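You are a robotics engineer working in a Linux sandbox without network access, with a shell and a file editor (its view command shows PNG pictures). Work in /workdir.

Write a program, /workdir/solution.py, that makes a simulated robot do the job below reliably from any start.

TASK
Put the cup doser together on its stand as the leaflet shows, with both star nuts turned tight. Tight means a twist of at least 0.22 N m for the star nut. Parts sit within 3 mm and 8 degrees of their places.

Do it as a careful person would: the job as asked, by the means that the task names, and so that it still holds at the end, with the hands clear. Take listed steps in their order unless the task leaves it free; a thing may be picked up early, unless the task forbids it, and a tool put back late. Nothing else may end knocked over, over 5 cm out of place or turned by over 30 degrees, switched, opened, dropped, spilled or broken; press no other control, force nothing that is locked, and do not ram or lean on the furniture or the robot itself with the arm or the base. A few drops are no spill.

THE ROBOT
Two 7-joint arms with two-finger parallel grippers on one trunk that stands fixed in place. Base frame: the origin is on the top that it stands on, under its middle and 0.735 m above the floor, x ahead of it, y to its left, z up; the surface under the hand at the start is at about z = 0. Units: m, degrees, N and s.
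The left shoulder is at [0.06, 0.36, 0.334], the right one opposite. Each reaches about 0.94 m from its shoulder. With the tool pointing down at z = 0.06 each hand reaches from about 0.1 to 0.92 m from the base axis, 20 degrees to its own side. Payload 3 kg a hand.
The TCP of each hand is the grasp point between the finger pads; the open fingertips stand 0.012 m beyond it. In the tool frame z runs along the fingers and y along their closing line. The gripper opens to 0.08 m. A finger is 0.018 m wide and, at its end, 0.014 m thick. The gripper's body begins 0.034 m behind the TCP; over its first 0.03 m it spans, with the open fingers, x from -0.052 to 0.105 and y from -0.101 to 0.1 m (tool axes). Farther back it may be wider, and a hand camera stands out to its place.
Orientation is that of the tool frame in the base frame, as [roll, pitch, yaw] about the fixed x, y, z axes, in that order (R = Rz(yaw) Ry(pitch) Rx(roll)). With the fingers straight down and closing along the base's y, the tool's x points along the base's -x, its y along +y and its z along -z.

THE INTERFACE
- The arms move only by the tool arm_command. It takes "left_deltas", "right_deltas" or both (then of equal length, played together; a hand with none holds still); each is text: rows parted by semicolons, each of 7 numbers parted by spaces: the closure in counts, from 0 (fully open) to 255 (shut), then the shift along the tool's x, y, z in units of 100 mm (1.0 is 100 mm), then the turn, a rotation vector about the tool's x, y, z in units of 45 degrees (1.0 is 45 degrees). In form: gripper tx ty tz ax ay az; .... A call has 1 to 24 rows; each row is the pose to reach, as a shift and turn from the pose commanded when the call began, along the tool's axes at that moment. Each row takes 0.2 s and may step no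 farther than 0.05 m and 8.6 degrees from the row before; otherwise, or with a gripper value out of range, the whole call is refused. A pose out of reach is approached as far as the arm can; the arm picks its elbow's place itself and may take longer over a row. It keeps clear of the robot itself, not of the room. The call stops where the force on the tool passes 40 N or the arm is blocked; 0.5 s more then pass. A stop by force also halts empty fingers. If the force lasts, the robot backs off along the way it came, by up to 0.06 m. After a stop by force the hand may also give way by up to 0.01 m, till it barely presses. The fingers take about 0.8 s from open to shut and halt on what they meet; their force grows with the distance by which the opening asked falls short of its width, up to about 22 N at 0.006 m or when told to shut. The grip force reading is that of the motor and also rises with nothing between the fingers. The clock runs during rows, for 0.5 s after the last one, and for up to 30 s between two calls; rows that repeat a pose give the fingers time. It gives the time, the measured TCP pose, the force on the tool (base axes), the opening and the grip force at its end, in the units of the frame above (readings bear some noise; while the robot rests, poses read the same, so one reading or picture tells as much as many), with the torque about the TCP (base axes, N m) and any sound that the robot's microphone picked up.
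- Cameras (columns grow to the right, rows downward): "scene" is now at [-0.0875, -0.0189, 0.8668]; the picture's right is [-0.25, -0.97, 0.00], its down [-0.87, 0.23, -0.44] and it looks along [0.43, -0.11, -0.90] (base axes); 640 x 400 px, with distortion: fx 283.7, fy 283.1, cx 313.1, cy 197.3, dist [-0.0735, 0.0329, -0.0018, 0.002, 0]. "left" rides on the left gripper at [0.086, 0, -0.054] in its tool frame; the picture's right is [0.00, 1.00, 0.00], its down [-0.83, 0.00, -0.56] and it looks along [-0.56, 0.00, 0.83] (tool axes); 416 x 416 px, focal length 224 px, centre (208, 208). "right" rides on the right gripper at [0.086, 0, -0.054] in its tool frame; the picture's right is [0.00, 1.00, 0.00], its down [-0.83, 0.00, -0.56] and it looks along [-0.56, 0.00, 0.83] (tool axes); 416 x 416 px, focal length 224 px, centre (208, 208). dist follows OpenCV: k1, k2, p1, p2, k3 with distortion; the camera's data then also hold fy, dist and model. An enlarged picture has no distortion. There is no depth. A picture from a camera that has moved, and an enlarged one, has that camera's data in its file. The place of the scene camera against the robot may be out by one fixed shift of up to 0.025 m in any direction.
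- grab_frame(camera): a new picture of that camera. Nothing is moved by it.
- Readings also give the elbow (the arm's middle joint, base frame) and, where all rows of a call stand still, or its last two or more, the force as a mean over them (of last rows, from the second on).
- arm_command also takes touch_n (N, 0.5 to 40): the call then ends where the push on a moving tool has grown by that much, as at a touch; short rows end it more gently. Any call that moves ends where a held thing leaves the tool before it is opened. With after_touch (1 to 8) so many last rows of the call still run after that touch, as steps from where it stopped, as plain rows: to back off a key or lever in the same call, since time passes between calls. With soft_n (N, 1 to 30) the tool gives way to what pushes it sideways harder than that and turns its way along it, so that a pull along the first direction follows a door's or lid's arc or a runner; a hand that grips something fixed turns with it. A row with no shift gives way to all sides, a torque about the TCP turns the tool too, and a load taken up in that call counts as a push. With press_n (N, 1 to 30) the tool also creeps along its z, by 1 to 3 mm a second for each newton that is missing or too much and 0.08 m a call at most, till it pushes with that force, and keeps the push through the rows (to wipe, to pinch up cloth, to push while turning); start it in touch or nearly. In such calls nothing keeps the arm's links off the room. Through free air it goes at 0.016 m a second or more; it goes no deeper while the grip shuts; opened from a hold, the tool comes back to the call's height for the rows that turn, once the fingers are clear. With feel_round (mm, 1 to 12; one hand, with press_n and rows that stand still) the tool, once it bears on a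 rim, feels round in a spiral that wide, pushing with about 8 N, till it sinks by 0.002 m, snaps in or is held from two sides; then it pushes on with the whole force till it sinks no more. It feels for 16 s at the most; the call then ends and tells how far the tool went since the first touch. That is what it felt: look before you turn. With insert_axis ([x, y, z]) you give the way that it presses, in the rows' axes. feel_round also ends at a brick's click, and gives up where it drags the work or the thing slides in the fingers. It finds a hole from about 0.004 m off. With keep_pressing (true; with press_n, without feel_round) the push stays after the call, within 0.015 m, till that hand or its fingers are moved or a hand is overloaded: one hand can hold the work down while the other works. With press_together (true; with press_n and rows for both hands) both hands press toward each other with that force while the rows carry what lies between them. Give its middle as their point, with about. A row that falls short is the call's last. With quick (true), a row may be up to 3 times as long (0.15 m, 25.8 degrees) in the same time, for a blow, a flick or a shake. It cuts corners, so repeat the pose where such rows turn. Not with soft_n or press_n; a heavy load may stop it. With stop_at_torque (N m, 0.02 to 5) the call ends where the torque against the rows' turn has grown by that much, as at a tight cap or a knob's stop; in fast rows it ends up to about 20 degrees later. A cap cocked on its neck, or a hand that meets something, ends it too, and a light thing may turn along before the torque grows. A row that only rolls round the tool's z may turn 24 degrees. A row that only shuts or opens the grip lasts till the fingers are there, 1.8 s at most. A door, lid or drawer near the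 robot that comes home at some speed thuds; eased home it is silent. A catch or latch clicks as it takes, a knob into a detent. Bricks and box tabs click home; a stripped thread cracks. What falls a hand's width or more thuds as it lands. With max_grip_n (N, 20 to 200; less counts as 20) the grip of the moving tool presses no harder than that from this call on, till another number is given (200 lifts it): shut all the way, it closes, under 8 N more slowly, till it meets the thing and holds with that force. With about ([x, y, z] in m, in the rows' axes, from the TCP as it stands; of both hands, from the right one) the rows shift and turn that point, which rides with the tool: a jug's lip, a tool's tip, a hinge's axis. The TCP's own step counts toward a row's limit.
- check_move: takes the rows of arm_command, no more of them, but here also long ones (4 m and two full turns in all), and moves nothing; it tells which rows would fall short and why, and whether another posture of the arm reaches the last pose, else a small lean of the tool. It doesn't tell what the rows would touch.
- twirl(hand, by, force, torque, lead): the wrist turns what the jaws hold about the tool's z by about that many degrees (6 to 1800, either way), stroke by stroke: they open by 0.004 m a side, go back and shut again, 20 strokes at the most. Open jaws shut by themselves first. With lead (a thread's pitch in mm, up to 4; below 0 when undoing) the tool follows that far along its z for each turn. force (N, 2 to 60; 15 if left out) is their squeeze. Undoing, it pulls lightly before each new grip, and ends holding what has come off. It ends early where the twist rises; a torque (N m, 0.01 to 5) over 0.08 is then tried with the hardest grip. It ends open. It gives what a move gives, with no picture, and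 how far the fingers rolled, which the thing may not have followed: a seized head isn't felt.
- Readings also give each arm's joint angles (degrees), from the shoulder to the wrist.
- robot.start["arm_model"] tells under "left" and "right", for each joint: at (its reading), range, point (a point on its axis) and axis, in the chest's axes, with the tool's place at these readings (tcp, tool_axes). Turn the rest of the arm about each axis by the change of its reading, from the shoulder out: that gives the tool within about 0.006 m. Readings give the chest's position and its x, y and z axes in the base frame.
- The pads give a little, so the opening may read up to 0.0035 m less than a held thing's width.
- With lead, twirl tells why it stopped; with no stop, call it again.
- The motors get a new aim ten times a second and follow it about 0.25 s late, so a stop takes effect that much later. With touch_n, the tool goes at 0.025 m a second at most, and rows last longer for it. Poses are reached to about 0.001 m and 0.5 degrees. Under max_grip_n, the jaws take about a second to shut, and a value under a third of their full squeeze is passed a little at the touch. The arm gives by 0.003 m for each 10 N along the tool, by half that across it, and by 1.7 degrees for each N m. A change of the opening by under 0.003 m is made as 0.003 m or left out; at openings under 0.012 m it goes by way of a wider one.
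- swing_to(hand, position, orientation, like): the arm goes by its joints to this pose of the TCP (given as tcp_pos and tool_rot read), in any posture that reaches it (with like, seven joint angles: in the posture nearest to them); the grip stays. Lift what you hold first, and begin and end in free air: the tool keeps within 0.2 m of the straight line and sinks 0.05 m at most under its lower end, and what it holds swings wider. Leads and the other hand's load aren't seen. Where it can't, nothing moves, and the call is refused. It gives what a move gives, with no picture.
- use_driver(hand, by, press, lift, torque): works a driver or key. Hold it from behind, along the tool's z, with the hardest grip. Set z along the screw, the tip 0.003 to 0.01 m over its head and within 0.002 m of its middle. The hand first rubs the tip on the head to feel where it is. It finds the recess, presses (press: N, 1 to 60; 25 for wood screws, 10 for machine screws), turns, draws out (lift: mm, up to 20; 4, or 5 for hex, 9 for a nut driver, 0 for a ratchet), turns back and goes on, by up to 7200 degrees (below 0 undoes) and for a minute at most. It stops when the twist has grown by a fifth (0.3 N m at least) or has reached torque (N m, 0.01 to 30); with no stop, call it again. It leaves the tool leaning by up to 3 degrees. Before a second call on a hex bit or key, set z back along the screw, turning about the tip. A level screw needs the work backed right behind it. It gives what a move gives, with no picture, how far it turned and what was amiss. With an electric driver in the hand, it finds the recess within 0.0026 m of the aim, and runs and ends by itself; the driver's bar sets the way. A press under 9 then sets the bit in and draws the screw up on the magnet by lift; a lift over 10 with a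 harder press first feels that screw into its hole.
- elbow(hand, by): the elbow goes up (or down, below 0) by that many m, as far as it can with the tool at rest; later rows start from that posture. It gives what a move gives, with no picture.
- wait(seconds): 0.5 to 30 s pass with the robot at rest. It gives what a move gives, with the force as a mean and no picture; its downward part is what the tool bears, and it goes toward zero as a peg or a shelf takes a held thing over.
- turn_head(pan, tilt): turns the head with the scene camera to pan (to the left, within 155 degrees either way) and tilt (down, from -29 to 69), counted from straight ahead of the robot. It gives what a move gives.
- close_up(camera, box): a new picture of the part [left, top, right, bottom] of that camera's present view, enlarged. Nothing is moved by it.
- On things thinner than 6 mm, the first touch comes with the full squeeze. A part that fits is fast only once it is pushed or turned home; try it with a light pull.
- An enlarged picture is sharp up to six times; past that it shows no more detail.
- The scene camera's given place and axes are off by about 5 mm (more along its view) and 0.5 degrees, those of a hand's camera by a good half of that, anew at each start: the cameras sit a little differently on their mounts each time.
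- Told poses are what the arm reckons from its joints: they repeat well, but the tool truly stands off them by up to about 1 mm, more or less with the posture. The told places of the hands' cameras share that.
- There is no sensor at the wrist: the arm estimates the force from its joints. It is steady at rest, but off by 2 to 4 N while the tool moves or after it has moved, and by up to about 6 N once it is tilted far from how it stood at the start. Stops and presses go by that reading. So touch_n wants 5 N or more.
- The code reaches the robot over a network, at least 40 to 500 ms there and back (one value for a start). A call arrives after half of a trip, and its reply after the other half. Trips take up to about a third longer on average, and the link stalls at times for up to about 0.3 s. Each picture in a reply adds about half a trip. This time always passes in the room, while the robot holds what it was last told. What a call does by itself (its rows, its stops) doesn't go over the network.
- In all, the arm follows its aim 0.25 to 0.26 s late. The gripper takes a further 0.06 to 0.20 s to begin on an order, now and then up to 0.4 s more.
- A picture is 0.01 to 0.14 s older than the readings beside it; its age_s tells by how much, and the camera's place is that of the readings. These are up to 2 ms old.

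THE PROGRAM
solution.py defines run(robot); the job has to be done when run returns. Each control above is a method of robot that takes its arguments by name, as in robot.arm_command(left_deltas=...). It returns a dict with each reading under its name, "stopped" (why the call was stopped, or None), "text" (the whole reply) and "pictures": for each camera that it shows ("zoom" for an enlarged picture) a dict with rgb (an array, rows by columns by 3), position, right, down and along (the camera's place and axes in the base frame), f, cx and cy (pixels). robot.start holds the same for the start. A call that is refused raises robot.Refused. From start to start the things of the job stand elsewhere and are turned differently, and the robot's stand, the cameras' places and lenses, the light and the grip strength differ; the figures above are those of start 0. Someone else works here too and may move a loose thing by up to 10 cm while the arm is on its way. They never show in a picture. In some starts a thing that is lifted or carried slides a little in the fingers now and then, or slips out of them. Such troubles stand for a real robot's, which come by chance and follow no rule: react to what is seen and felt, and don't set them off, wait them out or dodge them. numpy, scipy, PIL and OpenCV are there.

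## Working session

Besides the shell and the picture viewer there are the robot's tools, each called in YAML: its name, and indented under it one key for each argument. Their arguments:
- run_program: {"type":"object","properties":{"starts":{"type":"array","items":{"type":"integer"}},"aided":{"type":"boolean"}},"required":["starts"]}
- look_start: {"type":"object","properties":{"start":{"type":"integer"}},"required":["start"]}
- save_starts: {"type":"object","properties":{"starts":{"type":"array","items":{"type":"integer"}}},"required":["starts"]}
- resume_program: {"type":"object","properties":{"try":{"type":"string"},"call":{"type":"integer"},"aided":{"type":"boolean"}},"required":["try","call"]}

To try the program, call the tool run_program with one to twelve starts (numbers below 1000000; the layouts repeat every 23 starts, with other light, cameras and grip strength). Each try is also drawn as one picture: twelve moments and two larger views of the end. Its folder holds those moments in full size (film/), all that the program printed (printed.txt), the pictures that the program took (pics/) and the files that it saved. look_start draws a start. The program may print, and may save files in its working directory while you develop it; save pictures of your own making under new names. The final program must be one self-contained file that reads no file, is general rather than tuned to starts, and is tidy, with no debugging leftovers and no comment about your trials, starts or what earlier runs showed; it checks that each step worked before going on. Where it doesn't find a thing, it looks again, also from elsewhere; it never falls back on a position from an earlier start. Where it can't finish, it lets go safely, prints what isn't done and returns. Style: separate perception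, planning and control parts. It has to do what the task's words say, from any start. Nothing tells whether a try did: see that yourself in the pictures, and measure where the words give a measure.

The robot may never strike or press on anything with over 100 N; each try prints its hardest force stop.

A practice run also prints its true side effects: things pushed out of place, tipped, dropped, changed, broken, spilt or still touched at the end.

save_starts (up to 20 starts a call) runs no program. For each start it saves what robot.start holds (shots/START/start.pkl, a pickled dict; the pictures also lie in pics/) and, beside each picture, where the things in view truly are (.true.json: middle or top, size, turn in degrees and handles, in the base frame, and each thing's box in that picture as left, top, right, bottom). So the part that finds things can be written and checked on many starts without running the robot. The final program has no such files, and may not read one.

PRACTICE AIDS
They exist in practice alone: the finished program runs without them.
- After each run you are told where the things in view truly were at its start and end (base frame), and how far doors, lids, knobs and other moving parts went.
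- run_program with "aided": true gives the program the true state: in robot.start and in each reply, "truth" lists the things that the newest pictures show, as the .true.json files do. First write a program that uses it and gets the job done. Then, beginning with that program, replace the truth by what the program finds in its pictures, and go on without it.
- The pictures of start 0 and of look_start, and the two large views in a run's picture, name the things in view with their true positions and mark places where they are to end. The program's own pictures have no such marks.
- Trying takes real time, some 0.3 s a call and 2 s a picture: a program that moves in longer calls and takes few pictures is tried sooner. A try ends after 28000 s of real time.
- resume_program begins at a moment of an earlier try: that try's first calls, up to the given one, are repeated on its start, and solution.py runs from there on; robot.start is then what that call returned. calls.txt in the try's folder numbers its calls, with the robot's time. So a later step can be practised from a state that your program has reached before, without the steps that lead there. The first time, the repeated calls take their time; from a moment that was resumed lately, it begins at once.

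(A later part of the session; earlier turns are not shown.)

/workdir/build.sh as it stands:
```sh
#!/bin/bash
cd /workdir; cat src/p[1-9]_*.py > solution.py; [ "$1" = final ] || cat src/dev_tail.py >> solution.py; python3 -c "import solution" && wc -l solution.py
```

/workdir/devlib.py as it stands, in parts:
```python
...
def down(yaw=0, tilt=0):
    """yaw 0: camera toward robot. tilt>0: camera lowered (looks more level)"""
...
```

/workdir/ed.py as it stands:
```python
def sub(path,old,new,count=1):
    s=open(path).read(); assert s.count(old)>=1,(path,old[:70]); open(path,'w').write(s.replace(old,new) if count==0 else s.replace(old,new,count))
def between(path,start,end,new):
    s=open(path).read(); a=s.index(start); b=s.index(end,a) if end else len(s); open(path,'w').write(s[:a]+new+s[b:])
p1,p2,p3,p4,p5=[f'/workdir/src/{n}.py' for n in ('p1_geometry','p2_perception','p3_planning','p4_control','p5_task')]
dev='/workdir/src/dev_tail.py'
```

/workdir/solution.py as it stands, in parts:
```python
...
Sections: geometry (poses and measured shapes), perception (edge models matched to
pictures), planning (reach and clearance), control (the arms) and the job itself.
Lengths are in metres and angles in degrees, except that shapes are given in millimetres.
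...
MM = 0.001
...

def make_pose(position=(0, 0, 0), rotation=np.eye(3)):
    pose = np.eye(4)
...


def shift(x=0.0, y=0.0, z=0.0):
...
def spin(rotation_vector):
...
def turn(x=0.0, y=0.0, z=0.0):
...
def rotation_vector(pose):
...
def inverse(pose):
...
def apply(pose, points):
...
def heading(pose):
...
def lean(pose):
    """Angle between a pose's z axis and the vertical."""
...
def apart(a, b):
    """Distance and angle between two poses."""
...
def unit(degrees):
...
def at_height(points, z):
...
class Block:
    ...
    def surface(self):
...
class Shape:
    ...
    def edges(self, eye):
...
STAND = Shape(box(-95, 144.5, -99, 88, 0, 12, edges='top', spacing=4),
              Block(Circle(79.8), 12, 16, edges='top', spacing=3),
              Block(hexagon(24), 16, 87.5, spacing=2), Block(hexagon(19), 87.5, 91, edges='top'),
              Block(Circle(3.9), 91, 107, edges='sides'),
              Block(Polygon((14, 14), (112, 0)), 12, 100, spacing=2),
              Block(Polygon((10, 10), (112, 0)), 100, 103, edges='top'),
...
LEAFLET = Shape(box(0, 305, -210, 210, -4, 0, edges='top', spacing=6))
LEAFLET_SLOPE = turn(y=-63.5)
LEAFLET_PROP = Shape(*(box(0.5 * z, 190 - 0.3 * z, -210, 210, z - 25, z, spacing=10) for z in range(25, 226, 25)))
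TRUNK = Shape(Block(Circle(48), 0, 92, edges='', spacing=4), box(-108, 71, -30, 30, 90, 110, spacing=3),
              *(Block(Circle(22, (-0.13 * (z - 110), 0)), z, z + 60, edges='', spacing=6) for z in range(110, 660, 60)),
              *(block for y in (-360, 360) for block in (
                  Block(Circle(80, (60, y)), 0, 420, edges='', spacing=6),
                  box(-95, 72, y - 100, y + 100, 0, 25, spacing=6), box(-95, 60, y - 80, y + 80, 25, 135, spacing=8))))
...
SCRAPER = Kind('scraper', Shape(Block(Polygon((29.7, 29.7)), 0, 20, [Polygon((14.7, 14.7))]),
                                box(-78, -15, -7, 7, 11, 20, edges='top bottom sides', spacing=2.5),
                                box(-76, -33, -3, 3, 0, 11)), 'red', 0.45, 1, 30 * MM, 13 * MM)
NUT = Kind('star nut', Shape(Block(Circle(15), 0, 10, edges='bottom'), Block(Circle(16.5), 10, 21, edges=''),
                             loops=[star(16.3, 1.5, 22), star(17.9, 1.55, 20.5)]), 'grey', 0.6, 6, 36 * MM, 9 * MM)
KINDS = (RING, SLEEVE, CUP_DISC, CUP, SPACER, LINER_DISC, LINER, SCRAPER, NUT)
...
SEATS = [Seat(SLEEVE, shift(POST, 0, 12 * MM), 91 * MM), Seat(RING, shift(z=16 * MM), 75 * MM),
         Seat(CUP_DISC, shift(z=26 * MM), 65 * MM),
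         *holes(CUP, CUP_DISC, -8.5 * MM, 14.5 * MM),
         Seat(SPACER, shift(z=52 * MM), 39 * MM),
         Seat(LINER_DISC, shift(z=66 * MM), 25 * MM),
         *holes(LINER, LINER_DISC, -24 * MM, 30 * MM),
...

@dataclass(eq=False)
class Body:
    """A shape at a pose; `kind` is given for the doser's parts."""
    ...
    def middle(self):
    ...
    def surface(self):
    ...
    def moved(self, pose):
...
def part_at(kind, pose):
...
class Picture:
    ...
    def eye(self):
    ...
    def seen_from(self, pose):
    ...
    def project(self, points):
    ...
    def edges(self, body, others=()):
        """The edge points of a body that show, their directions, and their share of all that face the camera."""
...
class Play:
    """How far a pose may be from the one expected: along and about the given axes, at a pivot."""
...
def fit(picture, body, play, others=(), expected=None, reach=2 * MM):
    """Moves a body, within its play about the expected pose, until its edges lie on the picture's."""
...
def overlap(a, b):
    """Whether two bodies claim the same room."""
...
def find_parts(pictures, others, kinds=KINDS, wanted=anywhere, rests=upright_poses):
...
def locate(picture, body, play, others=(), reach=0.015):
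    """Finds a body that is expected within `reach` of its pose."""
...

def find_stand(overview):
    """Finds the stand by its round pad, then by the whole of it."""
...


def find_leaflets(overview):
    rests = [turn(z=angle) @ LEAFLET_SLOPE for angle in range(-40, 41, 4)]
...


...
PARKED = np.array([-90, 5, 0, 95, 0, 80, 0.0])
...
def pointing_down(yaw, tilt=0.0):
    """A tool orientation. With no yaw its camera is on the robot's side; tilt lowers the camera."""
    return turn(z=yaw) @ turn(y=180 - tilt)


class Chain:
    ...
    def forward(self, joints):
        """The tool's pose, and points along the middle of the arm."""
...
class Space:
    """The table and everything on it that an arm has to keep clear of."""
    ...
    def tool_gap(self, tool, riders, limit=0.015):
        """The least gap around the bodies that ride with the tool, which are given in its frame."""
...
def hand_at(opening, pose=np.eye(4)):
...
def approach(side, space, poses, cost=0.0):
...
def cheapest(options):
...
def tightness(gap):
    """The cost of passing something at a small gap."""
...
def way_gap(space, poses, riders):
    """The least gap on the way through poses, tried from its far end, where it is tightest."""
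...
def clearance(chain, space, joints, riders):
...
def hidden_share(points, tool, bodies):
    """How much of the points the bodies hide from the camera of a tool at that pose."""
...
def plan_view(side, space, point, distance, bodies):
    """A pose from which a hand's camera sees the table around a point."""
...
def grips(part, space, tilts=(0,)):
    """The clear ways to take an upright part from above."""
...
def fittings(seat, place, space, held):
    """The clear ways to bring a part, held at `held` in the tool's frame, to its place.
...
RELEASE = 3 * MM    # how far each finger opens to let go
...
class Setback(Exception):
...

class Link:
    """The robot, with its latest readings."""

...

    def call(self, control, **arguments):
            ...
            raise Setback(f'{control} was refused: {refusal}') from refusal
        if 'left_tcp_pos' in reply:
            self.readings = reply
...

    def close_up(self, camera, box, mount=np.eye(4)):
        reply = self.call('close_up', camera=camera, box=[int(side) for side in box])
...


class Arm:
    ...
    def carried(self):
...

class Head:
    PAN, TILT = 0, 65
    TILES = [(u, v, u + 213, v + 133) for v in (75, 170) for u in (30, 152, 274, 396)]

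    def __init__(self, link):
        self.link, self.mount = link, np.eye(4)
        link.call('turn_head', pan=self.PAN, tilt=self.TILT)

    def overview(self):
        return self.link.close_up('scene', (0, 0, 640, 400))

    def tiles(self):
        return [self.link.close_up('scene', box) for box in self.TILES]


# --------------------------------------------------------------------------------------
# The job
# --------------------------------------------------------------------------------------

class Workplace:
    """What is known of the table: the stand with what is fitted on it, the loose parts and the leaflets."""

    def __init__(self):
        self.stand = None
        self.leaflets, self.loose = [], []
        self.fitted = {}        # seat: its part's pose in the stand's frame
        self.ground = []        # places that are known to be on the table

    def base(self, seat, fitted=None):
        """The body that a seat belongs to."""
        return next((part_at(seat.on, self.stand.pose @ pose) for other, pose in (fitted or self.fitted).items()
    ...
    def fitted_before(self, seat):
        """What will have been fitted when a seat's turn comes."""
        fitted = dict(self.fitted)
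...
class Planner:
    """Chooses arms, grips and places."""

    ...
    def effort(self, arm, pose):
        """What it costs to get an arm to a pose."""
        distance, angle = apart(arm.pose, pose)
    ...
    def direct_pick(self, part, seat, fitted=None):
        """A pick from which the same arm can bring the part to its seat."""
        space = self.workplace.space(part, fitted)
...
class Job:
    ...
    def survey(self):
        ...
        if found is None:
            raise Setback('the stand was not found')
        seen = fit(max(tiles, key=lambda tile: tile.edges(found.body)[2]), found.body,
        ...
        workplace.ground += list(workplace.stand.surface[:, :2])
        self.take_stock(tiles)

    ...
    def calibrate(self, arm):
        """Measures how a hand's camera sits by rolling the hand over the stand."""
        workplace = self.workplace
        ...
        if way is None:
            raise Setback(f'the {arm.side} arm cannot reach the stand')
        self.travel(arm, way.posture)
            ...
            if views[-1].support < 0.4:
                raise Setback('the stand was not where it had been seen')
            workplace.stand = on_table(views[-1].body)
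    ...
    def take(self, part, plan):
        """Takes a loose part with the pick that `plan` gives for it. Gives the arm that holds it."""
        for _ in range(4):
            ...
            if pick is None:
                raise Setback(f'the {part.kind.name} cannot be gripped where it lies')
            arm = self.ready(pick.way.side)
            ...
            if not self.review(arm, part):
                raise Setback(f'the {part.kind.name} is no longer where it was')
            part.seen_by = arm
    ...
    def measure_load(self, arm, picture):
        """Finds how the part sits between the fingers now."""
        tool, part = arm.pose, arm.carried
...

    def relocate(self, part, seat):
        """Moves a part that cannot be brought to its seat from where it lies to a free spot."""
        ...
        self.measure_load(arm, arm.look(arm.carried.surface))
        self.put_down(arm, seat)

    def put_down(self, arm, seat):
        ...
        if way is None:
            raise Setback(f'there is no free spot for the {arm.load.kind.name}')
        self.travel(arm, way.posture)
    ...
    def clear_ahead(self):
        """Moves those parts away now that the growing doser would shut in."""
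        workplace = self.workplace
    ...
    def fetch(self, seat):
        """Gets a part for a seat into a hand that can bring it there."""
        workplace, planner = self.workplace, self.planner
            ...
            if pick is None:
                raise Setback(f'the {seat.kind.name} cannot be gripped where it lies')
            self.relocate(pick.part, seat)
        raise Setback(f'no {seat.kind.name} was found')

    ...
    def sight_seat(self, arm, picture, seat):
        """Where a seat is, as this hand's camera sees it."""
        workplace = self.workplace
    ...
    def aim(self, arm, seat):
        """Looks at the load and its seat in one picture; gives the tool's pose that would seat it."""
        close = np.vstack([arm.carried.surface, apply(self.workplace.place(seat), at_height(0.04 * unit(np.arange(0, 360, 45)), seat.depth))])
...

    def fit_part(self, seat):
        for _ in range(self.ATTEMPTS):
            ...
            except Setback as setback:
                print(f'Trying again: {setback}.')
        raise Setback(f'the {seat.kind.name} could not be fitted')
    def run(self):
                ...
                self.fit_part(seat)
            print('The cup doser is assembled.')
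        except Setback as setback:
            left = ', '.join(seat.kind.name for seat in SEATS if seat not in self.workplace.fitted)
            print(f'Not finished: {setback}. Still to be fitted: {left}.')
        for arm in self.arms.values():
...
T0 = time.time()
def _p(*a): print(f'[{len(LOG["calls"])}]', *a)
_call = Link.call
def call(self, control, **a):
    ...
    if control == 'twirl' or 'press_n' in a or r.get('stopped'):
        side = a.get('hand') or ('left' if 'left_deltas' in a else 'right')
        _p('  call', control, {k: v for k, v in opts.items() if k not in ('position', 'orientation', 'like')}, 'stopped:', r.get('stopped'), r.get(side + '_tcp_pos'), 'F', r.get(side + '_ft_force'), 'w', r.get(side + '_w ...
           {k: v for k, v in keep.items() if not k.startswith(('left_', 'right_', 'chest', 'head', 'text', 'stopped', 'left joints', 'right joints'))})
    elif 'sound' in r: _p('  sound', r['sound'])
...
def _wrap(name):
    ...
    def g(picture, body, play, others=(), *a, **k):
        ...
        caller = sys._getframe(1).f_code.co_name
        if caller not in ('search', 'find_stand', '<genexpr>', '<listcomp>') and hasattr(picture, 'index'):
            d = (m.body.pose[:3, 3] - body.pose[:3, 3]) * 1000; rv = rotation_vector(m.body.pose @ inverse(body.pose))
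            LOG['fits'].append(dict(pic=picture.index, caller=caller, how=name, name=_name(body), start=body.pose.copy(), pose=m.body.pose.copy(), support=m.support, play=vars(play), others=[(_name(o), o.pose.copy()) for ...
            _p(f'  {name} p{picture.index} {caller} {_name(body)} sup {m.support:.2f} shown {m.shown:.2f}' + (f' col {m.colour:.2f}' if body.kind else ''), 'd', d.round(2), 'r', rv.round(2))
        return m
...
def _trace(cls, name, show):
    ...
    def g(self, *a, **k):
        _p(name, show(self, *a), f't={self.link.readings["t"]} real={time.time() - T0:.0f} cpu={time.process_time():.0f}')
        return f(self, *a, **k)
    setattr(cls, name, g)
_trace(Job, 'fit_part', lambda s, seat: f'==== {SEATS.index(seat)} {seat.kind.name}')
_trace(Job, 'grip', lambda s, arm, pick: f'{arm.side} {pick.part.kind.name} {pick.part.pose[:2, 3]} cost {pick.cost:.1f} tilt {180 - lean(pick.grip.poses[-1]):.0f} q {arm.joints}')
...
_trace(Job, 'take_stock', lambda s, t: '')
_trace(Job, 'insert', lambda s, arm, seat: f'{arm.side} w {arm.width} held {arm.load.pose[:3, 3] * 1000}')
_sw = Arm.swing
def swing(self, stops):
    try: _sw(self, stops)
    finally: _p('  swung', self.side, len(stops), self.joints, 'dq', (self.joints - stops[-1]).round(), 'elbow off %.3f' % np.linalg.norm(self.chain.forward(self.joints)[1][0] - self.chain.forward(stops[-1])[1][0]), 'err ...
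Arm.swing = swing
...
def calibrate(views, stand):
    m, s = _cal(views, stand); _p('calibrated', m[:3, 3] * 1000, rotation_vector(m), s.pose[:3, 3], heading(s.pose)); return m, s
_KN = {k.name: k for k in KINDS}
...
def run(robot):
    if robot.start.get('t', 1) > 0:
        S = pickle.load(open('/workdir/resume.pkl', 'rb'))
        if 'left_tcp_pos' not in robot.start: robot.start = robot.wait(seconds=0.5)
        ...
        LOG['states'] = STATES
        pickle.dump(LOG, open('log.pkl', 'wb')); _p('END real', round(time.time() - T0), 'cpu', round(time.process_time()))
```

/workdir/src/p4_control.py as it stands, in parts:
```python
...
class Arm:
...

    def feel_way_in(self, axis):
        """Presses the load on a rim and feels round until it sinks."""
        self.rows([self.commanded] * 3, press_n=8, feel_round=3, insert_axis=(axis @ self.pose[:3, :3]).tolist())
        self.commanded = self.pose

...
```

```bash
cd /workdir && cat > src/p5_task.py <<'EOF'


# --------------------------------------------------------------------------------------
# The job
# --------------------------------------------------------------------------------------

class Workplace:
    """What is known of the table: the stand with what is fitted on it, the loose parts and the leaflets."""

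    def __init__(self):
        self.stand = None
        self.leaflets, self.loose = [], []
        self.fitted = {}        # seat: its part's pose in the stand's frame
        self.ground = []        # places that are known to be on the table
        self.phantoms = []      # parts that the head saw and a closer look did not bear out
        self.stale = True       # whether a part has got to an unknown place

    def base(self, seat, fitted=None):
        """The body that a seat belongs to."""
        return next((part_at(seat.on, self.stand.pose @ pose) for other, pose in (fitted or self.fitted).items()
                     if other.kind is seat.on), self.stand)

    def place(self, seat, fitted=None):
        return self.base(seat, fitted).pose @ seat.pose

    def fitted_before(self, seat):
        """What will have been fitted when a seat's turn comes."""
        fitted = dict(self.fitted)
        for other in SEATS[:SEATS.index(seat)]:
            fitted.setdefault(other, inverse(self.stand.pose) @ self.place(other, fitted))
        return fitted

    def fixtures(self, fitted=None):
        if self.stand is None:
            return [Body(TRUNK, np.eye(4))]
        return [Body(TRUNK, np.eye(4)), self.stand, *self.leaflets,
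                *(part_at(seat.kind, self.stand.pose @ pose) for seat, pose in (fitted or self.fitted).items())]

    def bodies(self, without=None, fitted=None):
        return [body for body in self.fixtures(fitted) + self.loose
                if without is None or body.shape is not without.shape or apart(body.pose, without.pose)[0] > 5 * MM]

    def space(self, without=None, fitted=None):
        props = [Body(LEAFLET_PROP, leaflet.pose @ inverse(LEAFLET_SLOPE)) for leaflet in self.leaflets]
        return Space(self.bodies(without, fitted) + props)

    def needed(self, kind):
        return sum(seat.kind is kind and seat not in self.fitted for seat in SEATS)

    def missing(self):
        return [kind for kind in KINDS if sum(part.kind is kind for part in self.loose) < self.needed(kind)]

    def discover(self, pictures, hiding=(), ignored=()):
        """Adds the missing parts that show in the pictures, upright or not."""
        for tumbled in (False, True):
            for match in find_parts(pictures, self.bodies() + list(hiding), self.missing(), tumbled):
                part = at_rest(match.body)
                if part.kind in self.missing() and not any(part.kind is other.kind and overlap(part, other)
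                                                           for other in ignored):
                    self.loose.append(part)

    def take_sighting(self, seat, seen):
        """Brings the stand in line with where the body that a seat belongs to was seen."""
        turned = turn(z=heading(inverse(self.base(seat).pose) @ seen.pose))
        self.stand = self.stand.moved(shift(*(seen.pose - self.base(seat).pose)[:2, 3]) @ self.stand.pose
                                      @ (np.eye(4) if seat.on else turned))
        for other, pose in self.fitted.items():
            if seat.on and seat.on in (other.kind, other.on):
                self.fitted[other] = turned @ pose


def on_table(body):
    return body.moved(make_pose(body.pose[:3, 3] * (1, 1, 0), spin([0, 0, heading(body.pose)])))


@dataclass
class Pick:
    part: Body
    grip: Grip
    way: Approach

    @property
    def cost(self):
        return self.way.cost

    @property
    def held(self):
        return inverse(self.grip.poses[-1]) @ self.part.pose


class Planner:
    """Chooses arms, grips and places."""

    def __init__(self, workplace, arms):
        self.workplace, self.arms = workplace, arms

    def effort(self, arm, pose):
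        """What it costs to get an arm to a pose."""
        distance, angle = apart(arm.pose, pose)
        return 4 if arm.parked else min(2.0, 40 * distance + angle / 10) + 2 * distance

    def view(self, point, distance):
        space, bodies = self.workplace.space(), self.workplace.bodies()
        views = [view for side in self.arms if (view := plan_view(side, space, point, distance, bodies))]
        return min(views, key=lambda view: view.cost + self.effort(self.arms[view.side], view.poses[0]), default=None)

    def calibration(self, arm):
        """Poses that roll a hand half round above the stand, with a swerve toward the post."""
        stand, space = self.workplace.stand.pose, self.workplace.space()
        rolls = np.arange(0, 181, 30)
        places = apply(stand, at_height(np.outer(np.sin(np.radians(rolls)), (0.07, 0)), 0.19))
        return cheapest(approach(arm.side, space, [shift(*place + offset) @ pointing_down(first + roll)
                                                   for place, roll in zip(places, rolls)], 30 * np.linalg.norm(offset))
                        for first in range(0, 360, 30) for offset in ((0, 0, 0), (0.03, 0.06, 0), (0.03, -0.06, 0)))

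    def picks(self, part, arm, space, options):
        ways = [(grip, approach(arm.side, space, grip.poses, grip.cost + self.effort(arm, grip.poses[0])))
                for grip in options]
        return sorted((Pick(part, grip, way) for grip, way in ways if way), key=lambda pick: pick.cost)

    def fitting(self, arm, seat, held, space, fitted=None):
        place = self.workplace.place(seat, fitted)
        mouth = apply(place, at_height(0.014 * unit(np.arange(0, 360, 30)), seat.depth + 2 * MM))
        bodies = self.workplace.fixtures(fitted)[1:]
        return cheapest(approach(arm.side, space, poses, cost + 8 * hidden_share(mouth, poses[1], bodies)
                                 + self.effort(arm, poses[0])) for cost, poses in fittings(seat, place, space, held))

    def direct_pick(self, part, seat, fitted=None):
        """A pick from which the same arm can bring the part to its seat."""
        space = self.workplace.space(part, fitted)
        options, best = grips(part, space) if lean(part.pose) < 45 else [], None
        for arm in self.arms.values():
            for pick in self.picks(part, arm, space, options)[:2]:
                fitting = self.fitting(arm, seat, pick.held, space, fitted)
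                if fitting:
                    pick.way.cost += fitting.cost
                    best = cheapest([best, pick])
                    break
        return best

    def any_pick(self, part):
        space = self.workplace.space(part)
        options = grips(part, space, (0, -15, 15, -30, 28, -45))
        return cheapest(pick for arm in self.arms.values() for pick in self.picks(part, arm, space, options))

    def set_down(self, arm, seat):
        """A way to put the arm's load on a free spot, if possible one from which it can be brought to its seat later."""
        workplace, kind = self.workplace, arm.load.kind
        fitted = workplace.fitted_before(seat)
        space = workplace.space(fitted=fitted)
        border = cv2.convexHull(np.float32(workplace.ground))
        spots = [spot for spot in itertools.product(np.arange(0.15, 0.65, 0.03), np.arange(-0.7, 0.7, 0.03))
                 if cv2.pointPolygonTest(border, spot, False) > 0]
        room = space.tree.query(at_height(spots, 0.015))[0] - kind.shape.high[1]
        costs = (np.hypot(*(spots - workplace.stand.pose[:2, 3]).T) + 0.5 * np.hypot(*(spots - arm.pose[:2, 3]).T)
                 - 4 * np.minimum(room, 0.06))
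        hand, held = hand_at(arm.width + 0.014), standing(arm.load) @ inverse(arm.load.pose)
        fallback = None
        for index in [index for index in np.argsort(costs) if room[index] > 0.025][:150]:
            options = []
            for yaw in range(0, 360, 30):
                tool = shift(*spots[index]) @ turn(z=yaw) @ held
                poses = [shift(z=0.09) @ tool, shift(z=0.006) @ tool, tool]
                gap = way_gap(space, poses, [hand, arm.load])
                options.append(approach(arm.side, space, poses, tightness(gap)) if gap > 0.008 else None)
            for way in sorted(filter(None, options), key=lambda way: way.cost)[:4 if kind is SCRAPER else 1]:
                part = at_rest(arm.load.moved(way.poses[-1] @ arm.load.pose))
                if lean(part.pose) > 45 or self.direct_pick(part, seat, fitted):
                    return way
                fallback = fallback or way
        return fallback


class Job:
    ATTEMPTS = 8
    THREAD_PITCH = 1.25
    TORQUE = 0.4
    # Where the hands look for missing parts: first where the robot hides the table from its head, then all over.
    LOOKOUTS = [(0.25, -0.62), (0.25, 0.6), (0.1, 0.0), (0.05, -0.2), (0.05, 0.2), (0.45, -0.75), (0.45, 0.7),
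                *itertools.product((0.3, 0.6), (0.35, 0.0, -0.35))]

    def __init__(self, robot):
        self.link = Link(robot)
        self.arms = {side: Arm(self.link, side) for side in ('left', 'right')}
        self.head = Head(self.link)
        self.workplace = Workplace()
        self.planner = Planner(self.workplace, self.arms)

    # Getting about

    def travel(self, arm, posture):
        for other in self.arms.values():
            if other is not arm:
                self.park(other)
        self.swing(arm, posture)

    def swing(self, arm, posture):
        stops = route(arm.chain, self.workplace.space(), arm.joints, posture, arm.riders)
        if stops is None:
            raise Setback(f'there is no clear way for the {arm.side} arm')
        arm.swing(stops)

    def park(self, *arms):
        for arm in arms:
            if not arm.parked:
                self.swing(arm, PARKED)
                arm.straighten(PARKED)

    def withdraw(self):
        """Lifts the hands out from between the things on the table."""
        for arm in self.arms.values():
            tool, space = arm.pose, self.workplace.space()
            rise = next((rise for rise in np.arange(0, 0.14, 0.01) if tool[2, 3] + rise > 0.11
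                         and space.tool_gap(shift(z=rise) @ tool, arm.riders, 0.03) > 0.015), 0.02)
            if rise > 0:
                arm.move(shift(z=rise) @ tool, touch_n=20)

    # Looking

    def survey(self):
        """Finds the stand and the leaflets, and measures the head's camera and one hand's against the stand."""
        workplace, head = self.workplace, self.head
        self.park(*self.arms.values())
        head.turn_to_next_view()
        overview = head.overview()
        found = find_stand(overview)
        if found is None:
            raise Setback('the stand was not found')
        seen = fit(head.close_up(overview.project(found.body.middle)), found.body,
                   Play((0.02, 0.02, 0.02), (0.3, 0.3, 5)), reach=6 * MM).body
        workplace.stand = rough = on_table(seen)
        leaflets = workplace.leaflets = find_leaflets(overview.seen_from(rough.pose @ inverse(seen.pose) @ overview.pose))
        self.calibrate(self.arms['right' if rough.pose[1, 3] > -0.1 else 'left'])
        head.error = workplace.stand.pose @ inverse(seen.pose)
        workplace.leaflets = [body.moved(workplace.stand.pose @ inverse(rough.pose) @ body.pose) for body in leaflets]
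        workplace.ground = list(workplace.stand.surface[:, :2])

    def calibrate(self, arm):
        """Measures how a hand's camera sits by rolling the hand over the stand."""
        workplace, way = self.workplace, self.planner.calibration(arm)
        if way is None:
            raise Setback(f'the {arm.side} arm cannot reach the stand')
        self.travel(arm, way.posture)
        views, stand = [], workplace.stand
        for index, pose in enumerate(way.poses[::3]):
            arm.go(*way.poses[max(0, 3 * index - 2):3 * index], pose)
            picture, others = arm.look(), workplace.bodies(workplace.stand) + [arm.fingers]
            rough = locate(picture, stand, Play((0.02, 0.02, 0.005), (0.5, 0.5, 5)), others, 0.04)
            views.append(fit(picture, rough.body, Play((0.005, 0.005, 0.005), (1, 1, 1)), others))
            if views[-1].support < 0.4:
                raise Setback('the stand was not where it had been seen')
            stand = on_table(views[-1].body)
        arm.mount, workplace.stand = calibrate(views, stand)

    def ready(self, side):
        arm = self.arms[side]
        if arm.mount is None:
            self.calibrate(arm)
        return arm

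    def take_stock(self):
        """Finds the loose parts, with the head and, while any is missing, with the hands' cameras."""
        workplace = self.workplace
        self.park(*self.arms.values())
        workplace.loose = []
        workplace.discover(self.head.tiles(), ignored=workplace.phantoms)
        for place in self.LOOKOUTS:
            view = workplace.missing() and self.planner.view(np.array([*place, 0]), 0.32)
            if view:
                arm = self.ready(view.side)
                self.travel(arm, view.posture)
                workplace.discover([arm.look()], [arm.fingers])
        workplace.ground += [part.middle[:2] for part in workplace.loose]
        workplace.stale = False

    def review(self, arm, part):
        """Looks at a loose part and its neighbours from above, and checks that it is still there."""
        workplace, picture = self.workplace, arm.look()
        gone = []
        for body in sorted(workplace.loose, key=lambda body: body is not part):
            others = workplace.bodies(body) + [arm.fingers]
            if body is part or (apart(body.pose, part.pose)[0] < 0.2 and picture.edges(body, others)[2] > 0.8):
                match = locate(picture, body, UNDER_HAND, others)
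                if match.sure:
                    body.pose = at_rest(match.body).pose
                else:
                    gone.append(body)
        if gone:
            workplace.loose = [body for body in workplace.loose if body not in gone]
            count = len(workplace.loose) + len(gone)
            workplace.discover([picture], [arm.fingers])
            workplace.stale |= len(workplace.loose) < count
        if part in gone:
            workplace.phantoms = workplace.phantoms[-1:] + [part]
            raise Setback(f'the {part.kind.name} is no longer where it was')

    def measure_load(self, arm, picture):
        """Finds how the part sits between the fingers now."""
        tool, part = arm.pose, arm.carried
        others = [arm.fingers] + self.workplace.fixtures()[1:]
        axes, pads = tool[:3, :3], apply(tool, (0, 0, 0.007))
        firm = fit(picture, part, Play((1 * MM, 1 * MM, 0.25 * MM), (0.15, 0.25, 1.5), axes, pads), others)
        loose = Play((0.008, 1 * MM, 0.008), (1, 10, 8), axes, pads)
        slid = locate(picture, part, loose, others, 0.008)
        if max(firm.support, slid.support) < 0.5:
            swung = [tool @ shift(z=0.007) @ turn(y=angle) @ shift(z=-0.007) @ arm.load.pose for angle in range(-48, 49, 8)]
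            slid = max((locate(picture, part.moved(pose), loose, others, 0.008) for pose in swung),
                       key=lambda match: match.support)
        match = slid if slid.support > firm.support + 0.06 else firm
        arm.load = part.moved(inverse(tool) @ match.body.pose)
        return match.support > 0.35

    def sight_seat(self, arm, picture, seat, play):
        """Where a seat is, as this hand's camera sees it."""
        workplace = self.workplace
        base = workplace.base(seat)
        others = workplace.bodies(base) + [arm.fingers] + ([arm.carried] if arm.load else [])
        match = fit(picture, base, Play((play, play, 0.4 * MM), (0.05, 0.05, 1.5 if seat.on else 0.2)), others)
        if match.support < 0.3:
            return workplace.place(seat)
        workplace.take_sighting(seat, match.body)
        return match.body.pose @ seat.pose

    # Taking and putting down

    def take(self, part, plan):
        """Takes a loose part with the pick that `plan` gives for it. Gives the arm that holds it."""
        looking = None
        for _ in range(5):
            pick = plan(part)
            if pick is None:
                raise Setback(f'the {part.kind.name} cannot be gripped where it lies')
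            arm = self.ready(pick.way.side)
            arm.open(pick.grip.opening)
            if arm is looking and close(arm.pose, pick.grip.poses[0], 0.02, 12):
                if self.grip(arm, pick):
                    return arm
            else:
                self.travel(arm, pick.way.posture)
            self.review(arm, part)
            looking = arm
        raise Setback(f'the {part.kind.name} could not be taken')

    def grip(self, arm, pick):
        """Goes down on a part, grips it and lifts it. Where that fails, the hand comes back up empty."""
        part, (above, near, around) = pick.part, pick.grip.poses
        if arm.move(above, near, touch_n=10):
            match = locate(arm.look(part.surface), part, UNDER_HAND, self.workplace.bodies(part) + [arm.fingers], 0.005)
            seen = at_rest(match.body)
            if match.sure and close(seen.pose, part.pose, 4 * MM, 8):
                near, around = (seen.pose @ inverse(part.pose) @ pose for pose in (near, around))
                if arm.move(near, around, step=0.005, touch_n=8):
                    held = inverse(arm.pose) @ seen.pose
                    arm.shut()
                    if abs(arm.width - pick.grip.width) < 5 * MM:
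                        self.workplace.loose.remove(part)
                        arm.load = part.moved(shift(y=-held[1, 3]) @ held)
                        arm.go(shift(z=3 * MM) @ around, shift(z=3 * MM) @ near, above)
                        return True
                    arm.open(pick.grip.opening)
        arm.go(near, above)
        return False

    def put_down(self, arm, seat):
        way = self.planner.set_down(arm, seat)
        if way is None:
            raise Setback(f'there is no free spot for the {arm.load.kind.name}')
        self.travel(arm, way.posture)
        arm.move(way.poses[1], touch_n=10) and arm.move(shift(z=-3 * MM) @ way.poses[2], step=0.0015, touch_n=5)
        part = at_rest(arm.carried)
        arm.open(arm.width + 0.014)
        self.workplace.loose.append(part)
        arm.go(way.poses[0])

    def relocate(self, part, seat):
        """Stands a part that cannot be brought to its seat as it lies on a free spot."""
        arm = self.take(part, self.planner.any_pick)
        self.measure_load(arm, arm.look(arm.carried.surface))
        self.put_down(arm, seat)

    def clear_ahead(self):
        """Moves those parts away now that the growing doser would shut in."""
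        workplace = self.workplace
        if workplace.stale:
            self.take_stock()
        for part in list(workplace.loose):
            seat = last_seat(part.kind)
            if part in workplace.loose and np.linalg.norm(part.middle - workplace.stand.middle) < 0.3:
                if not grips(part, workplace.space(part, workplace.fitted_before(seat))) and self.planner.any_pick(part):
                    self.relocate(part, seat)

    def fetch(self, seat):
        """Gets a part for a seat into a hand that can bring it there."""
        workplace, planner = self.workplace, self.planner
        if workplace.stale or not any(part.kind is seat.kind for part in workplace.loose):
            self.take_stock()
        for _ in range(3):
            parts = [part for part in workplace.loose if part.kind is seat.kind]
            if not parts:
                raise Lost(f'no {seat.kind.name} was found')
            pick = cheapest(planner.direct_pick(part, seat) for part in parts)
            if pick:
                return self.take(pick.part, lambda part: planner.direct_pick(part, seat))
            pick = cheapest(planner.any_pick(part) for part in parts)
            if pick is None:
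                raise Setback(f'the {seat.kind.name} cannot be gripped where it lies')
            self.relocate(pick.part, seat)
        raise Setback(f'the {seat.kind.name} could not be stood where it can be fitted from')

    # Fitting

    def aim(self, arm, seat, play):
        """Looks at the load and its seat in one picture; gives the tool's pose that would seat it."""
        mouth = apply(self.workplace.place(seat), at_height(0.04 * unit(np.arange(0, 360, 45)), seat.depth))
        picture = arm.look(np.vstack([arm.carried.surface, mouth]) if seat.on else None)
        if not self.measure_load(arm, picture):
            return None
        place = self.sight_seat(arm, picture, seat, play)
        twist = heading(inverse(place) @ arm.carried.pose)
        if seat.kind.symmetry and seat.kind is not NUT:
            twist = np.round(twist * seat.kind.symmetry / 360) * 360 / seat.kind.symmetry
        return place @ turn(z=twist) @ inverse(arm.load.pose)

    def line_up(self, arm, seat):
        """Brings the load just over its seat. Gives the tool's poses above the stand, with the part seated, and at its lowest."""
        for _ in range(3):
            held = arm.load.pose
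            way = self.planner.fitting(arm, seat, held, self.workplace.space())
            if way is None:
                break
            short = (way.poses[-1] @ held)[2, 3] - self.workplace.place(seat)[2, 3]
            self.travel(arm, way.posture)
            seated = self.aim(arm, seat, 1.5 * MM)
            if seated is None:
                break
            if close(held, arm.load.pose, 2.5 * MM, 2.5):
                above = at_level(seated, arm.pose[2, 3])
                arm.go(above, shift(z=seat.depth + 3 * MM) @ seated, touch_n=10)
                seated = self.aim(arm, seat, 0.6 * MM)
                if seated is not None and close(held, arm.load.pose, 3.5 * MM, 3.5):
                    arm.settle(shift(z=seat.depth + 2 * MM) @ seated)
                    return above, seated, shift(z=short) @ seated
                arm.go(above)
        name = arm.load.kind.name
        self.put_down(arm, seat)
        raise Setback(f'the {name} has to be gripped anew')

    def slide_home(self, arm, seat, seated, lowest):
        """Lowers the load into its seat, feeling for the way where it catches. Tells whether it went down."""
        entered = shift(z=seat.depth - 8 * MM) @ seated
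        for goal, step in ((entered, 0.0012), (lowest, 0.003)):
            if arm.pose[2, 3] > goal[2, 3] and not arm.move(at_level(arm.commanded, goal[2, 3]), step=step, touch_n=6):
                if arm.pose[2, 3] > goal[2, 3] + 1.5 * MM:
                    arm.feel_way_in()
                if arm.pose[2, 3] > goal[2, 3] + 3 * MM:
                    return False
            if seat.on:
                self.centre_disc(arm, seat)
        return True

    def centre_disc(self, arm, seat):
        """Turns a disc, by the part in its hole, to the middle of its play on the shaft."""
        stand = self.workplace.stand.pose
        x, y, _ = apply(inverse(stand), arm.carried.pose[:3, 3])
        error = (np.degrees(np.arctan2(y, x)) + 30) % 60 - 30
        if abs(error) > 0.7:
            arm.move(stand @ turn(z=-error) @ inverse(stand) @ arm.commanded, step=0.001, touch_n=6)

    def tighten(self, arm, seat, seated):
        arm.move(shift(z=seat.depth - 4 * MM) @ seated, step=0.001, touch_n=5)
        for _ in range(6):
            reply = arm.twirl(1800, self.THREAD_PITCH, self.TORQUE)
            if reply['stopped']:
                break
        arm.open(NUT.width + 0.012)
        return True

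    def confirm(self, arm, seat):
        """Looks whether a part has gone all the way down, and notes it as fitted if so."""
        workplace, picture = self.workplace, arm.look()
        workplace.fitted[seat] = inverse(workplace.stand.pose) @ workplace.place(seat)
        place = self.sight_seat(arm, picture, seat, 1 * MM)
        del workplace.fitted[seat]
        others = workplace.bodies() + [arm.fingers]
        play = Play((0.4 * MM, 0.4 * MM, 0.01), (0.5, 0.5, 10))
        match = max((fit(picture, part_at(seat.kind, shift(z=z) @ place @ turn(z=twist)), play, others)
                     for z in np.arange(0, seat.depth + 0.004, 0.004) for twist in (range(0, 60, 15) if seat.kind is NUT else [0])),
                    key=lambda match: match.support)
        print('CONFIRM', seat.kind.name, round(match.support, 2), round(match.shown, 2), round(match.colour, 2), round(1000 * (match.body.pose[2, 3] - place[2, 3]), 1))
        twist = heading(inverse(place) @ match.body.pose) if seat.kind.symmetry else 0
        workplace.fitted[seat] = inverse(workplace.stand.pose) @ workplace.place(seat) @ turn(z=twist)

    def fit_part(self, seat):
        arm = next((arm for arm in self.arms.values() if arm.load), None)
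        if arm and arm.load.kind is not seat.kind:
            self.put_down(arm, last_seat(arm.load.kind))
        if not (arm and arm.load):
            arm = self.fetch(seat)
        above, seated, lowest = self.line_up(arm, seat)
        if seat.kind is NUT:
            self.tighten(arm, seat, seated)
        elif self.slide_home(arm, seat, seated, lowest):
            arm.open(seat.kind.width + 2 * RELEASE)
        else:
            arm.go(at_level(arm.commanded, above[2, 3]))
            raise Setback(f'the {seat.kind.name} did not go in')
        arm.go(at_level(arm.commanded, above[2, 3]))
        self.confirm(arm, seat)

    # The whole

    def persist(self, step, *arguments):
        """Runs a step, and again after a setback, until it works or the attempts are used up."""
        spent = 0
        while True:
            try:
                if spent:
                    self.withdraw()
                return step(*arguments)
            except Setback as setback:
                self.workplace.stale |= isinstance(setback, Slip)
                spent += 4 if isinstance(setback, Lost) else 1
                if spent >= self.ATTEMPTS:
                    raise
                print(f'Trying again: {setback}.')

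    def leave(self):
        for arm in self.arms.values():
            if arm.load:
                self.put_down(arm, last_seat(arm.load.kind))
        self.park(*self.arms.values())

    def run(self):
        try:
            self.persist(self.survey)
            self.persist(self.clear_ahead)
            for seat in SEATS:
                self.persist(self.fit_part, seat)
            print('The cup doser is assembled.')
        except Setback as setback:
            left = ', '.join(seat.kind.name for seat in SEATS if seat not in self.workplace.fitted)
            print(f'Not finished: {setback}. Still to be fitted: {left}.')
        try:
            self.withdraw()
            self.persist(self.leave)
        except Setback as setback:
            print(f'The arms could not be parked: {setback}.')


def run(robot):
    Job(robot).run()
EOF
python3 - <<'EOF'
from ed import *
sub(p1,'''@dataclass(eq=False)
class Body''','''def last_seat(kind):
    return next(seat for seat in reversed(SEATS) if seat.kind is kind)


@dataclass(eq=False)
class Body''')
sub(p4,'''class Link:''','''class Lost(Setback):
    """A part is nowhere to be seen."""


class Link:''')
sub(p4,'''    def feel_way_in(self, axis):
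        """Presses the load on a rim and feels round until it sinks."""
        self.rows([self.commanded] * 3, press_n=8, feel_round=3, insert_axis=(axis @ self.pose[:3, :3]).tolist())
''','''    def feel_way_in(self):
        """Presses the load down on a rim and feels round until it sinks."""
        self.rows([self.commanded] * 3, press_n=8, feel_round=3, insert_axis=(-self.pose[2, :3]).tolist())
''')
between(p4,'class Head',None,'''class Head:
    VIEWS = [(0, 65), (-15, 60), (15, 60), (0, 50)]     # pan and tilt
    SIZE, TILE = np.array([640, 400]), np.array([213, 133])

    def __init__(self, link):
        self.link, self.views = link, itertools.cycle(self.VIEWS)
        self.error = np.eye(4)      # from the told place of the camera to its true one

    def turn_to_next_view(self):
        pan, tilt = next(self.views)
        self.link.call('turn_head', pan=pan, tilt=tilt)

    def overview(self):
        return self.link.close_up('scene', (0, 0, *self.SIZE))

    def close_up(self, pixel):
        corner = np.clip(np.round(pixel - self.TILE / 2), 0, self.SIZE - self.TILE)
        return self.link.close_up('scene', (*corner, *corner + self.TILE))

    def tiles(self):
        pictures = [self.close_up(np.array([u, v])) for v in (141, 236) for u in (136, 258, 380, 502)]
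        return [picture.seen_from(self.error @ picture.pose) for picture in pictures]
''')
EOF
cat > src/dev_tail.py <<'EOF'


# ---- development only ----
import pickle, time, traceback, sys, builtins
np.set_printoptions(precision=4, suppress=True, linewidth=200)
LOG = dict(pics=[], fits=[], calls=[], stocks=[])
T0 = time.time(); LIMIT = 3300; _OUT = []; _NOTES = []
def _p(*a): _OUT.append(' '.join(map(str, (f'[{len(LOG["calls"])}]', *a))))
def print(*a, **k):
    _p('>>', *a)
    if not str(a[0]).startswith('CONFIRM'): _NOTES.append(_OUT[-1])
class TimeUp(Exception): pass
_call = Link.call
def call(self, control, **a):
    if self.readings['t'] > LIMIT + self.robot.start.get('t', 0): raise TimeUp()
    try: r = _call(self, control, **a)
    except Setback as e: _p('REFUSED', e, {k: np.round(v, 3) if isinstance(v, list) else v for k, v in a.items() if 'deltas' not in k}); raise
    keep = {k: v for k, v in r.items() if k != 'pictures'}
    LOG['calls'].append((control, a, keep))
    opts = {k: v for k, v in a.items() if not k.endswith('deltas')}
    extra = {k: v for k, v in keep.items() if not k.startswith(('left_', 'right_', 'chest', 'head', 'text', 'stopped', 'left joints', 'right joints', 'truth'))}
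    if control == 'twirl' or 'press_n' in a or r.get('stopped') or 'stop_at_torque' in a:
        side = a.get('hand') or ('left' if 'left_deltas' in a else 'right')
        _p('  call', control, side, {k: v for k, v in opts.items() if k not in ('position', 'orientation', 'like', 'insert_axis', 'hand')}, 'stopped:', str(r.get('stopped')).split('; the commanded')[0], r.get(side + '_tcp_pos'), 'F', r.get(side + '_ft_force'), 'T', r.get(side + '_wrist_torque'), 'w', r.get(side + '_width'), extra)
    elif set(extra) - {'t'} and control != 'close_up': _p('  extra', extra)
    return r
Link.call = call
def _keep(self, cam, p):
    p.index = len(LOG['pics'])
    LOG['pics'].append(dict(cam=cam, call=len(LOG['calls']), jpg=cv2.imencode('.png', p.rgb)[1], pose=p.pose, focal=p.focal, centre=p.centre))
    return p
_look, _tiles, _ov = Arm.look, Head.tiles, Head.overview
Arm.look = lambda self, *a: _keep(self, self.side, _look(self, *a))
Head.tiles = lambda self: [_keep(self, 'scene', p) for p in _tiles(self)]
Head.overview = lambda self: _keep(self, 'scene', _ov(self))
def _name(b):
    return b.kind.name if b.kind else 'stand' if b.shape is STAND else 'leaflet' if b.shape is LEAFLET else 'trunk' if b.shape is TRUNK else ('fingers', 2 * (b.shape.blocks[0].outline.centre[1] - b.shape.blocks[0].outline.halves[1]))
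def _wrap(name):
    f = globals()[name]
    def g(picture, body, play, others=(), *a, **k):
        m = f(picture, body, play, others, *a, **k)
        caller = sys._getframe(1).f_code.co_name
        if caller not in ('search', 'find_stand', '<genexpr>', '<listcomp>') and hasattr(picture, 'index'):
            d = (m.body.pose[:3, 3] - body.pose[:3, 3]) * 1000; rv = rotation_vector(m.body.pose @ inverse(body.pose))
            LOG['fits'].append(dict(pic=picture.index, caller=caller, how=name, name=_name(body), start=body.pose.copy(), pose=m.body.pose.copy(), support=m.support, play=vars(play), others=[(_name(o), o.pose.copy()) for o in others]))
            _p(f'  {name} p{picture.index} {caller} {_name(body)} sup {m.support:.2f} shown {m.shown:.2f}' + (f' col {m.colour:.2f}' if body.kind else ''), 'd', d.round(2), 'r', rv.round(2))
        return m
    globals()[name] = g
_wrap('fit'); _wrap('locate')
def _trace(cls, name, show):
    f = getattr(cls, name)
    def g(self, *a, **k):
        _p(name, show(self, *a), f't={self.link.readings["t"]} real={time.time() - T0:.0f} cpu={time.process_time():.0f}')
        return f(self, *a, **k)
    setattr(cls, name, g)
def _desc(b): return f'{b.kind.name} {b.middle[:2].round(3).tolist()}' + (f' lean {lean(b.pose):.0f}' if lean(b.pose) > 1 else '')
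_trace(Job, 'fit_part', lambda s, seat: f'==== {SEATS.index(seat)} {seat.kind.name}')
_trace(Job, 'grip', lambda s, arm, pick: f'{arm.side} {_desc(pick.part)} cost {pick.cost:.1f} tilt {180 - lean(pick.grip.poses[-1]):.0f} q {arm.joints}')
_trace(Job, 'relocate', lambda s, part, seat: _desc(part))
_trace(Job, 'put_down', lambda s, arm, seat: '')
_trace(Job, 'take_stock', lambda s: '')
_trace(Job, 'line_up', lambda s, arm, seat: f'{arm.side} w {arm.width} held {arm.load.pose[:3, 3] * 1000}')
_disc = Workplace.discover
def discover(self, pictures, *a, **k):
    n = len(self.loose); before = [(_name(b), b.pose.copy()) for b in self.bodies()]; missing = [k_.name for k_ in self.missing()]; _disc(self, pictures, *a, **k)
    LOG['stocks'].append(dict(pics=[p.index for p in pictures], before=before, missing=missing, found=[(b.kind.name, b.pose.copy()) for b in self.loose[n:]]))
    _p('  discover', [p.index for p in pictures], [_desc(b) for b in self.loose[n:]], 'missing', [k.name for k in self.missing()])
Workplace.discover = discover
_sw = Arm.swing
def swing(self, stops):
    try: _sw(self, stops)
    finally: _p('  swung', self.side, len(stops), self.joints, 'dq', (self.joints - stops[-1]).round(), 'elbow off %.3f' % np.linalg.norm(self.chain.forward(self.joints)[1][0] - self.chain.forward(stops[-1])[1][0]), 'err %.4f %.2f' % apart(self.pose, self.chain.forward(stops[-1])[0]))
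Arm.swing = swing
_route = route
def route(chain, space, start, end, riders):
    t = time.process_time(); r = _route(chain, space, start, end, riders)
    if r is None or time.process_time() - t > 3:
        _p('  ROUTE', r is not None, round(time.process_time() - t, 1), start, end, [round(clearance(chain, space, q, riders), 4) for q in (start, end)])
    return r
_cal = calibrate
def calibrate(views, stand):
    m, s = _cal(views, stand); _p('calibrated', m[:3, 3] * 1000, rotation_vector(m), s.pose[:3, 3], heading(s.pose)); return m, s
_KN = {k.name: k for k in KINDS}
STATES = {}
_fp = Job.fit_part
def fit_part(self, seat):
    w = self.workplace
    STATES[len(LOG['calls'])] = dict(t=self.link.readings['t'], seat=SEATS.index(seat), stand=w.stand.pose.copy(), leaflets=[l.pose.copy() for l in w.leaflets], loose=[(b.kind.name, b.pose.copy()) for b in w.loose],
        fitted={SEATS.index(s): p.copy() for s, p in w.fitted.items()}, ground=list(w.ground), mounts={s: a.mount for s, a in self.arms.items()}, error=self.head.error, stale=w.stale,
        loads={s: (a.load.kind.name, a.load.pose.copy(), a.shut_width) for s, a in self.arms.items() if a.load}, joints={s: a.joints for s, a in self.arms.items()})
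    if seat not in w.fitted: _fp(self, seat)
Job.fit_part = fit_part
def _restore(self, S):
    w = self.workplace
    w.stand = Body(STAND, S['stand']); w.leaflets = [Body(LEAFLET, p) for p in S['leaflets']]; w.loose = [part_at(_KN[n], p) for n, p in S['loose']]
    w.fitted = {SEATS[i]: p for i, p in S['fitted'].items()}; w.ground = S['ground']; self.head.error = S['error']; w.stale = S['stale']
    for s, a in self.arms.items(): a.mount = S['mounts'][s]
    for s, (n, p, width) in S['loads'].items(): a = self.arms[s]; a.load = part_at(_KN[n], p); a.shut_width = width; a.closure = 255
_run = run
def run(robot):
    if robot.start.get('t', 1) > 0:
        S = pickle.load(open('/workdir/resume.pkl', 'rb'))
        if 'left_tcp_pos' not in robot.start: robot.start = robot.wait(seconds=0.5)
        Job.survey = lambda self: _restore(self, S); Job.clear_ahead = lambda self: None
    try: _run(robot)
    except TimeUp: print('TIME UP')
    except Exception: print(traceback.format_exc()[-700:])
    finally:
        LOG['states'] = STATES
        pickle.dump(LOG, open('log.pkl', 'wb')); _p('END real', round(time.time() - T0), 'cpu', round(time.process_time()))
        open('dev.txt', 'w').write('\n'.join(_OUT) + '\n'); builtins.print('\n'.join(n[:700] for n in _NOTES[-4:]), len(_NOTES), _OUT[-1])
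EOF
./build.sh; python3 -m pyflakes solution.py 2>&1 | head
```

```text
1898 solution.py
python3.13: No module named pyflakes
```

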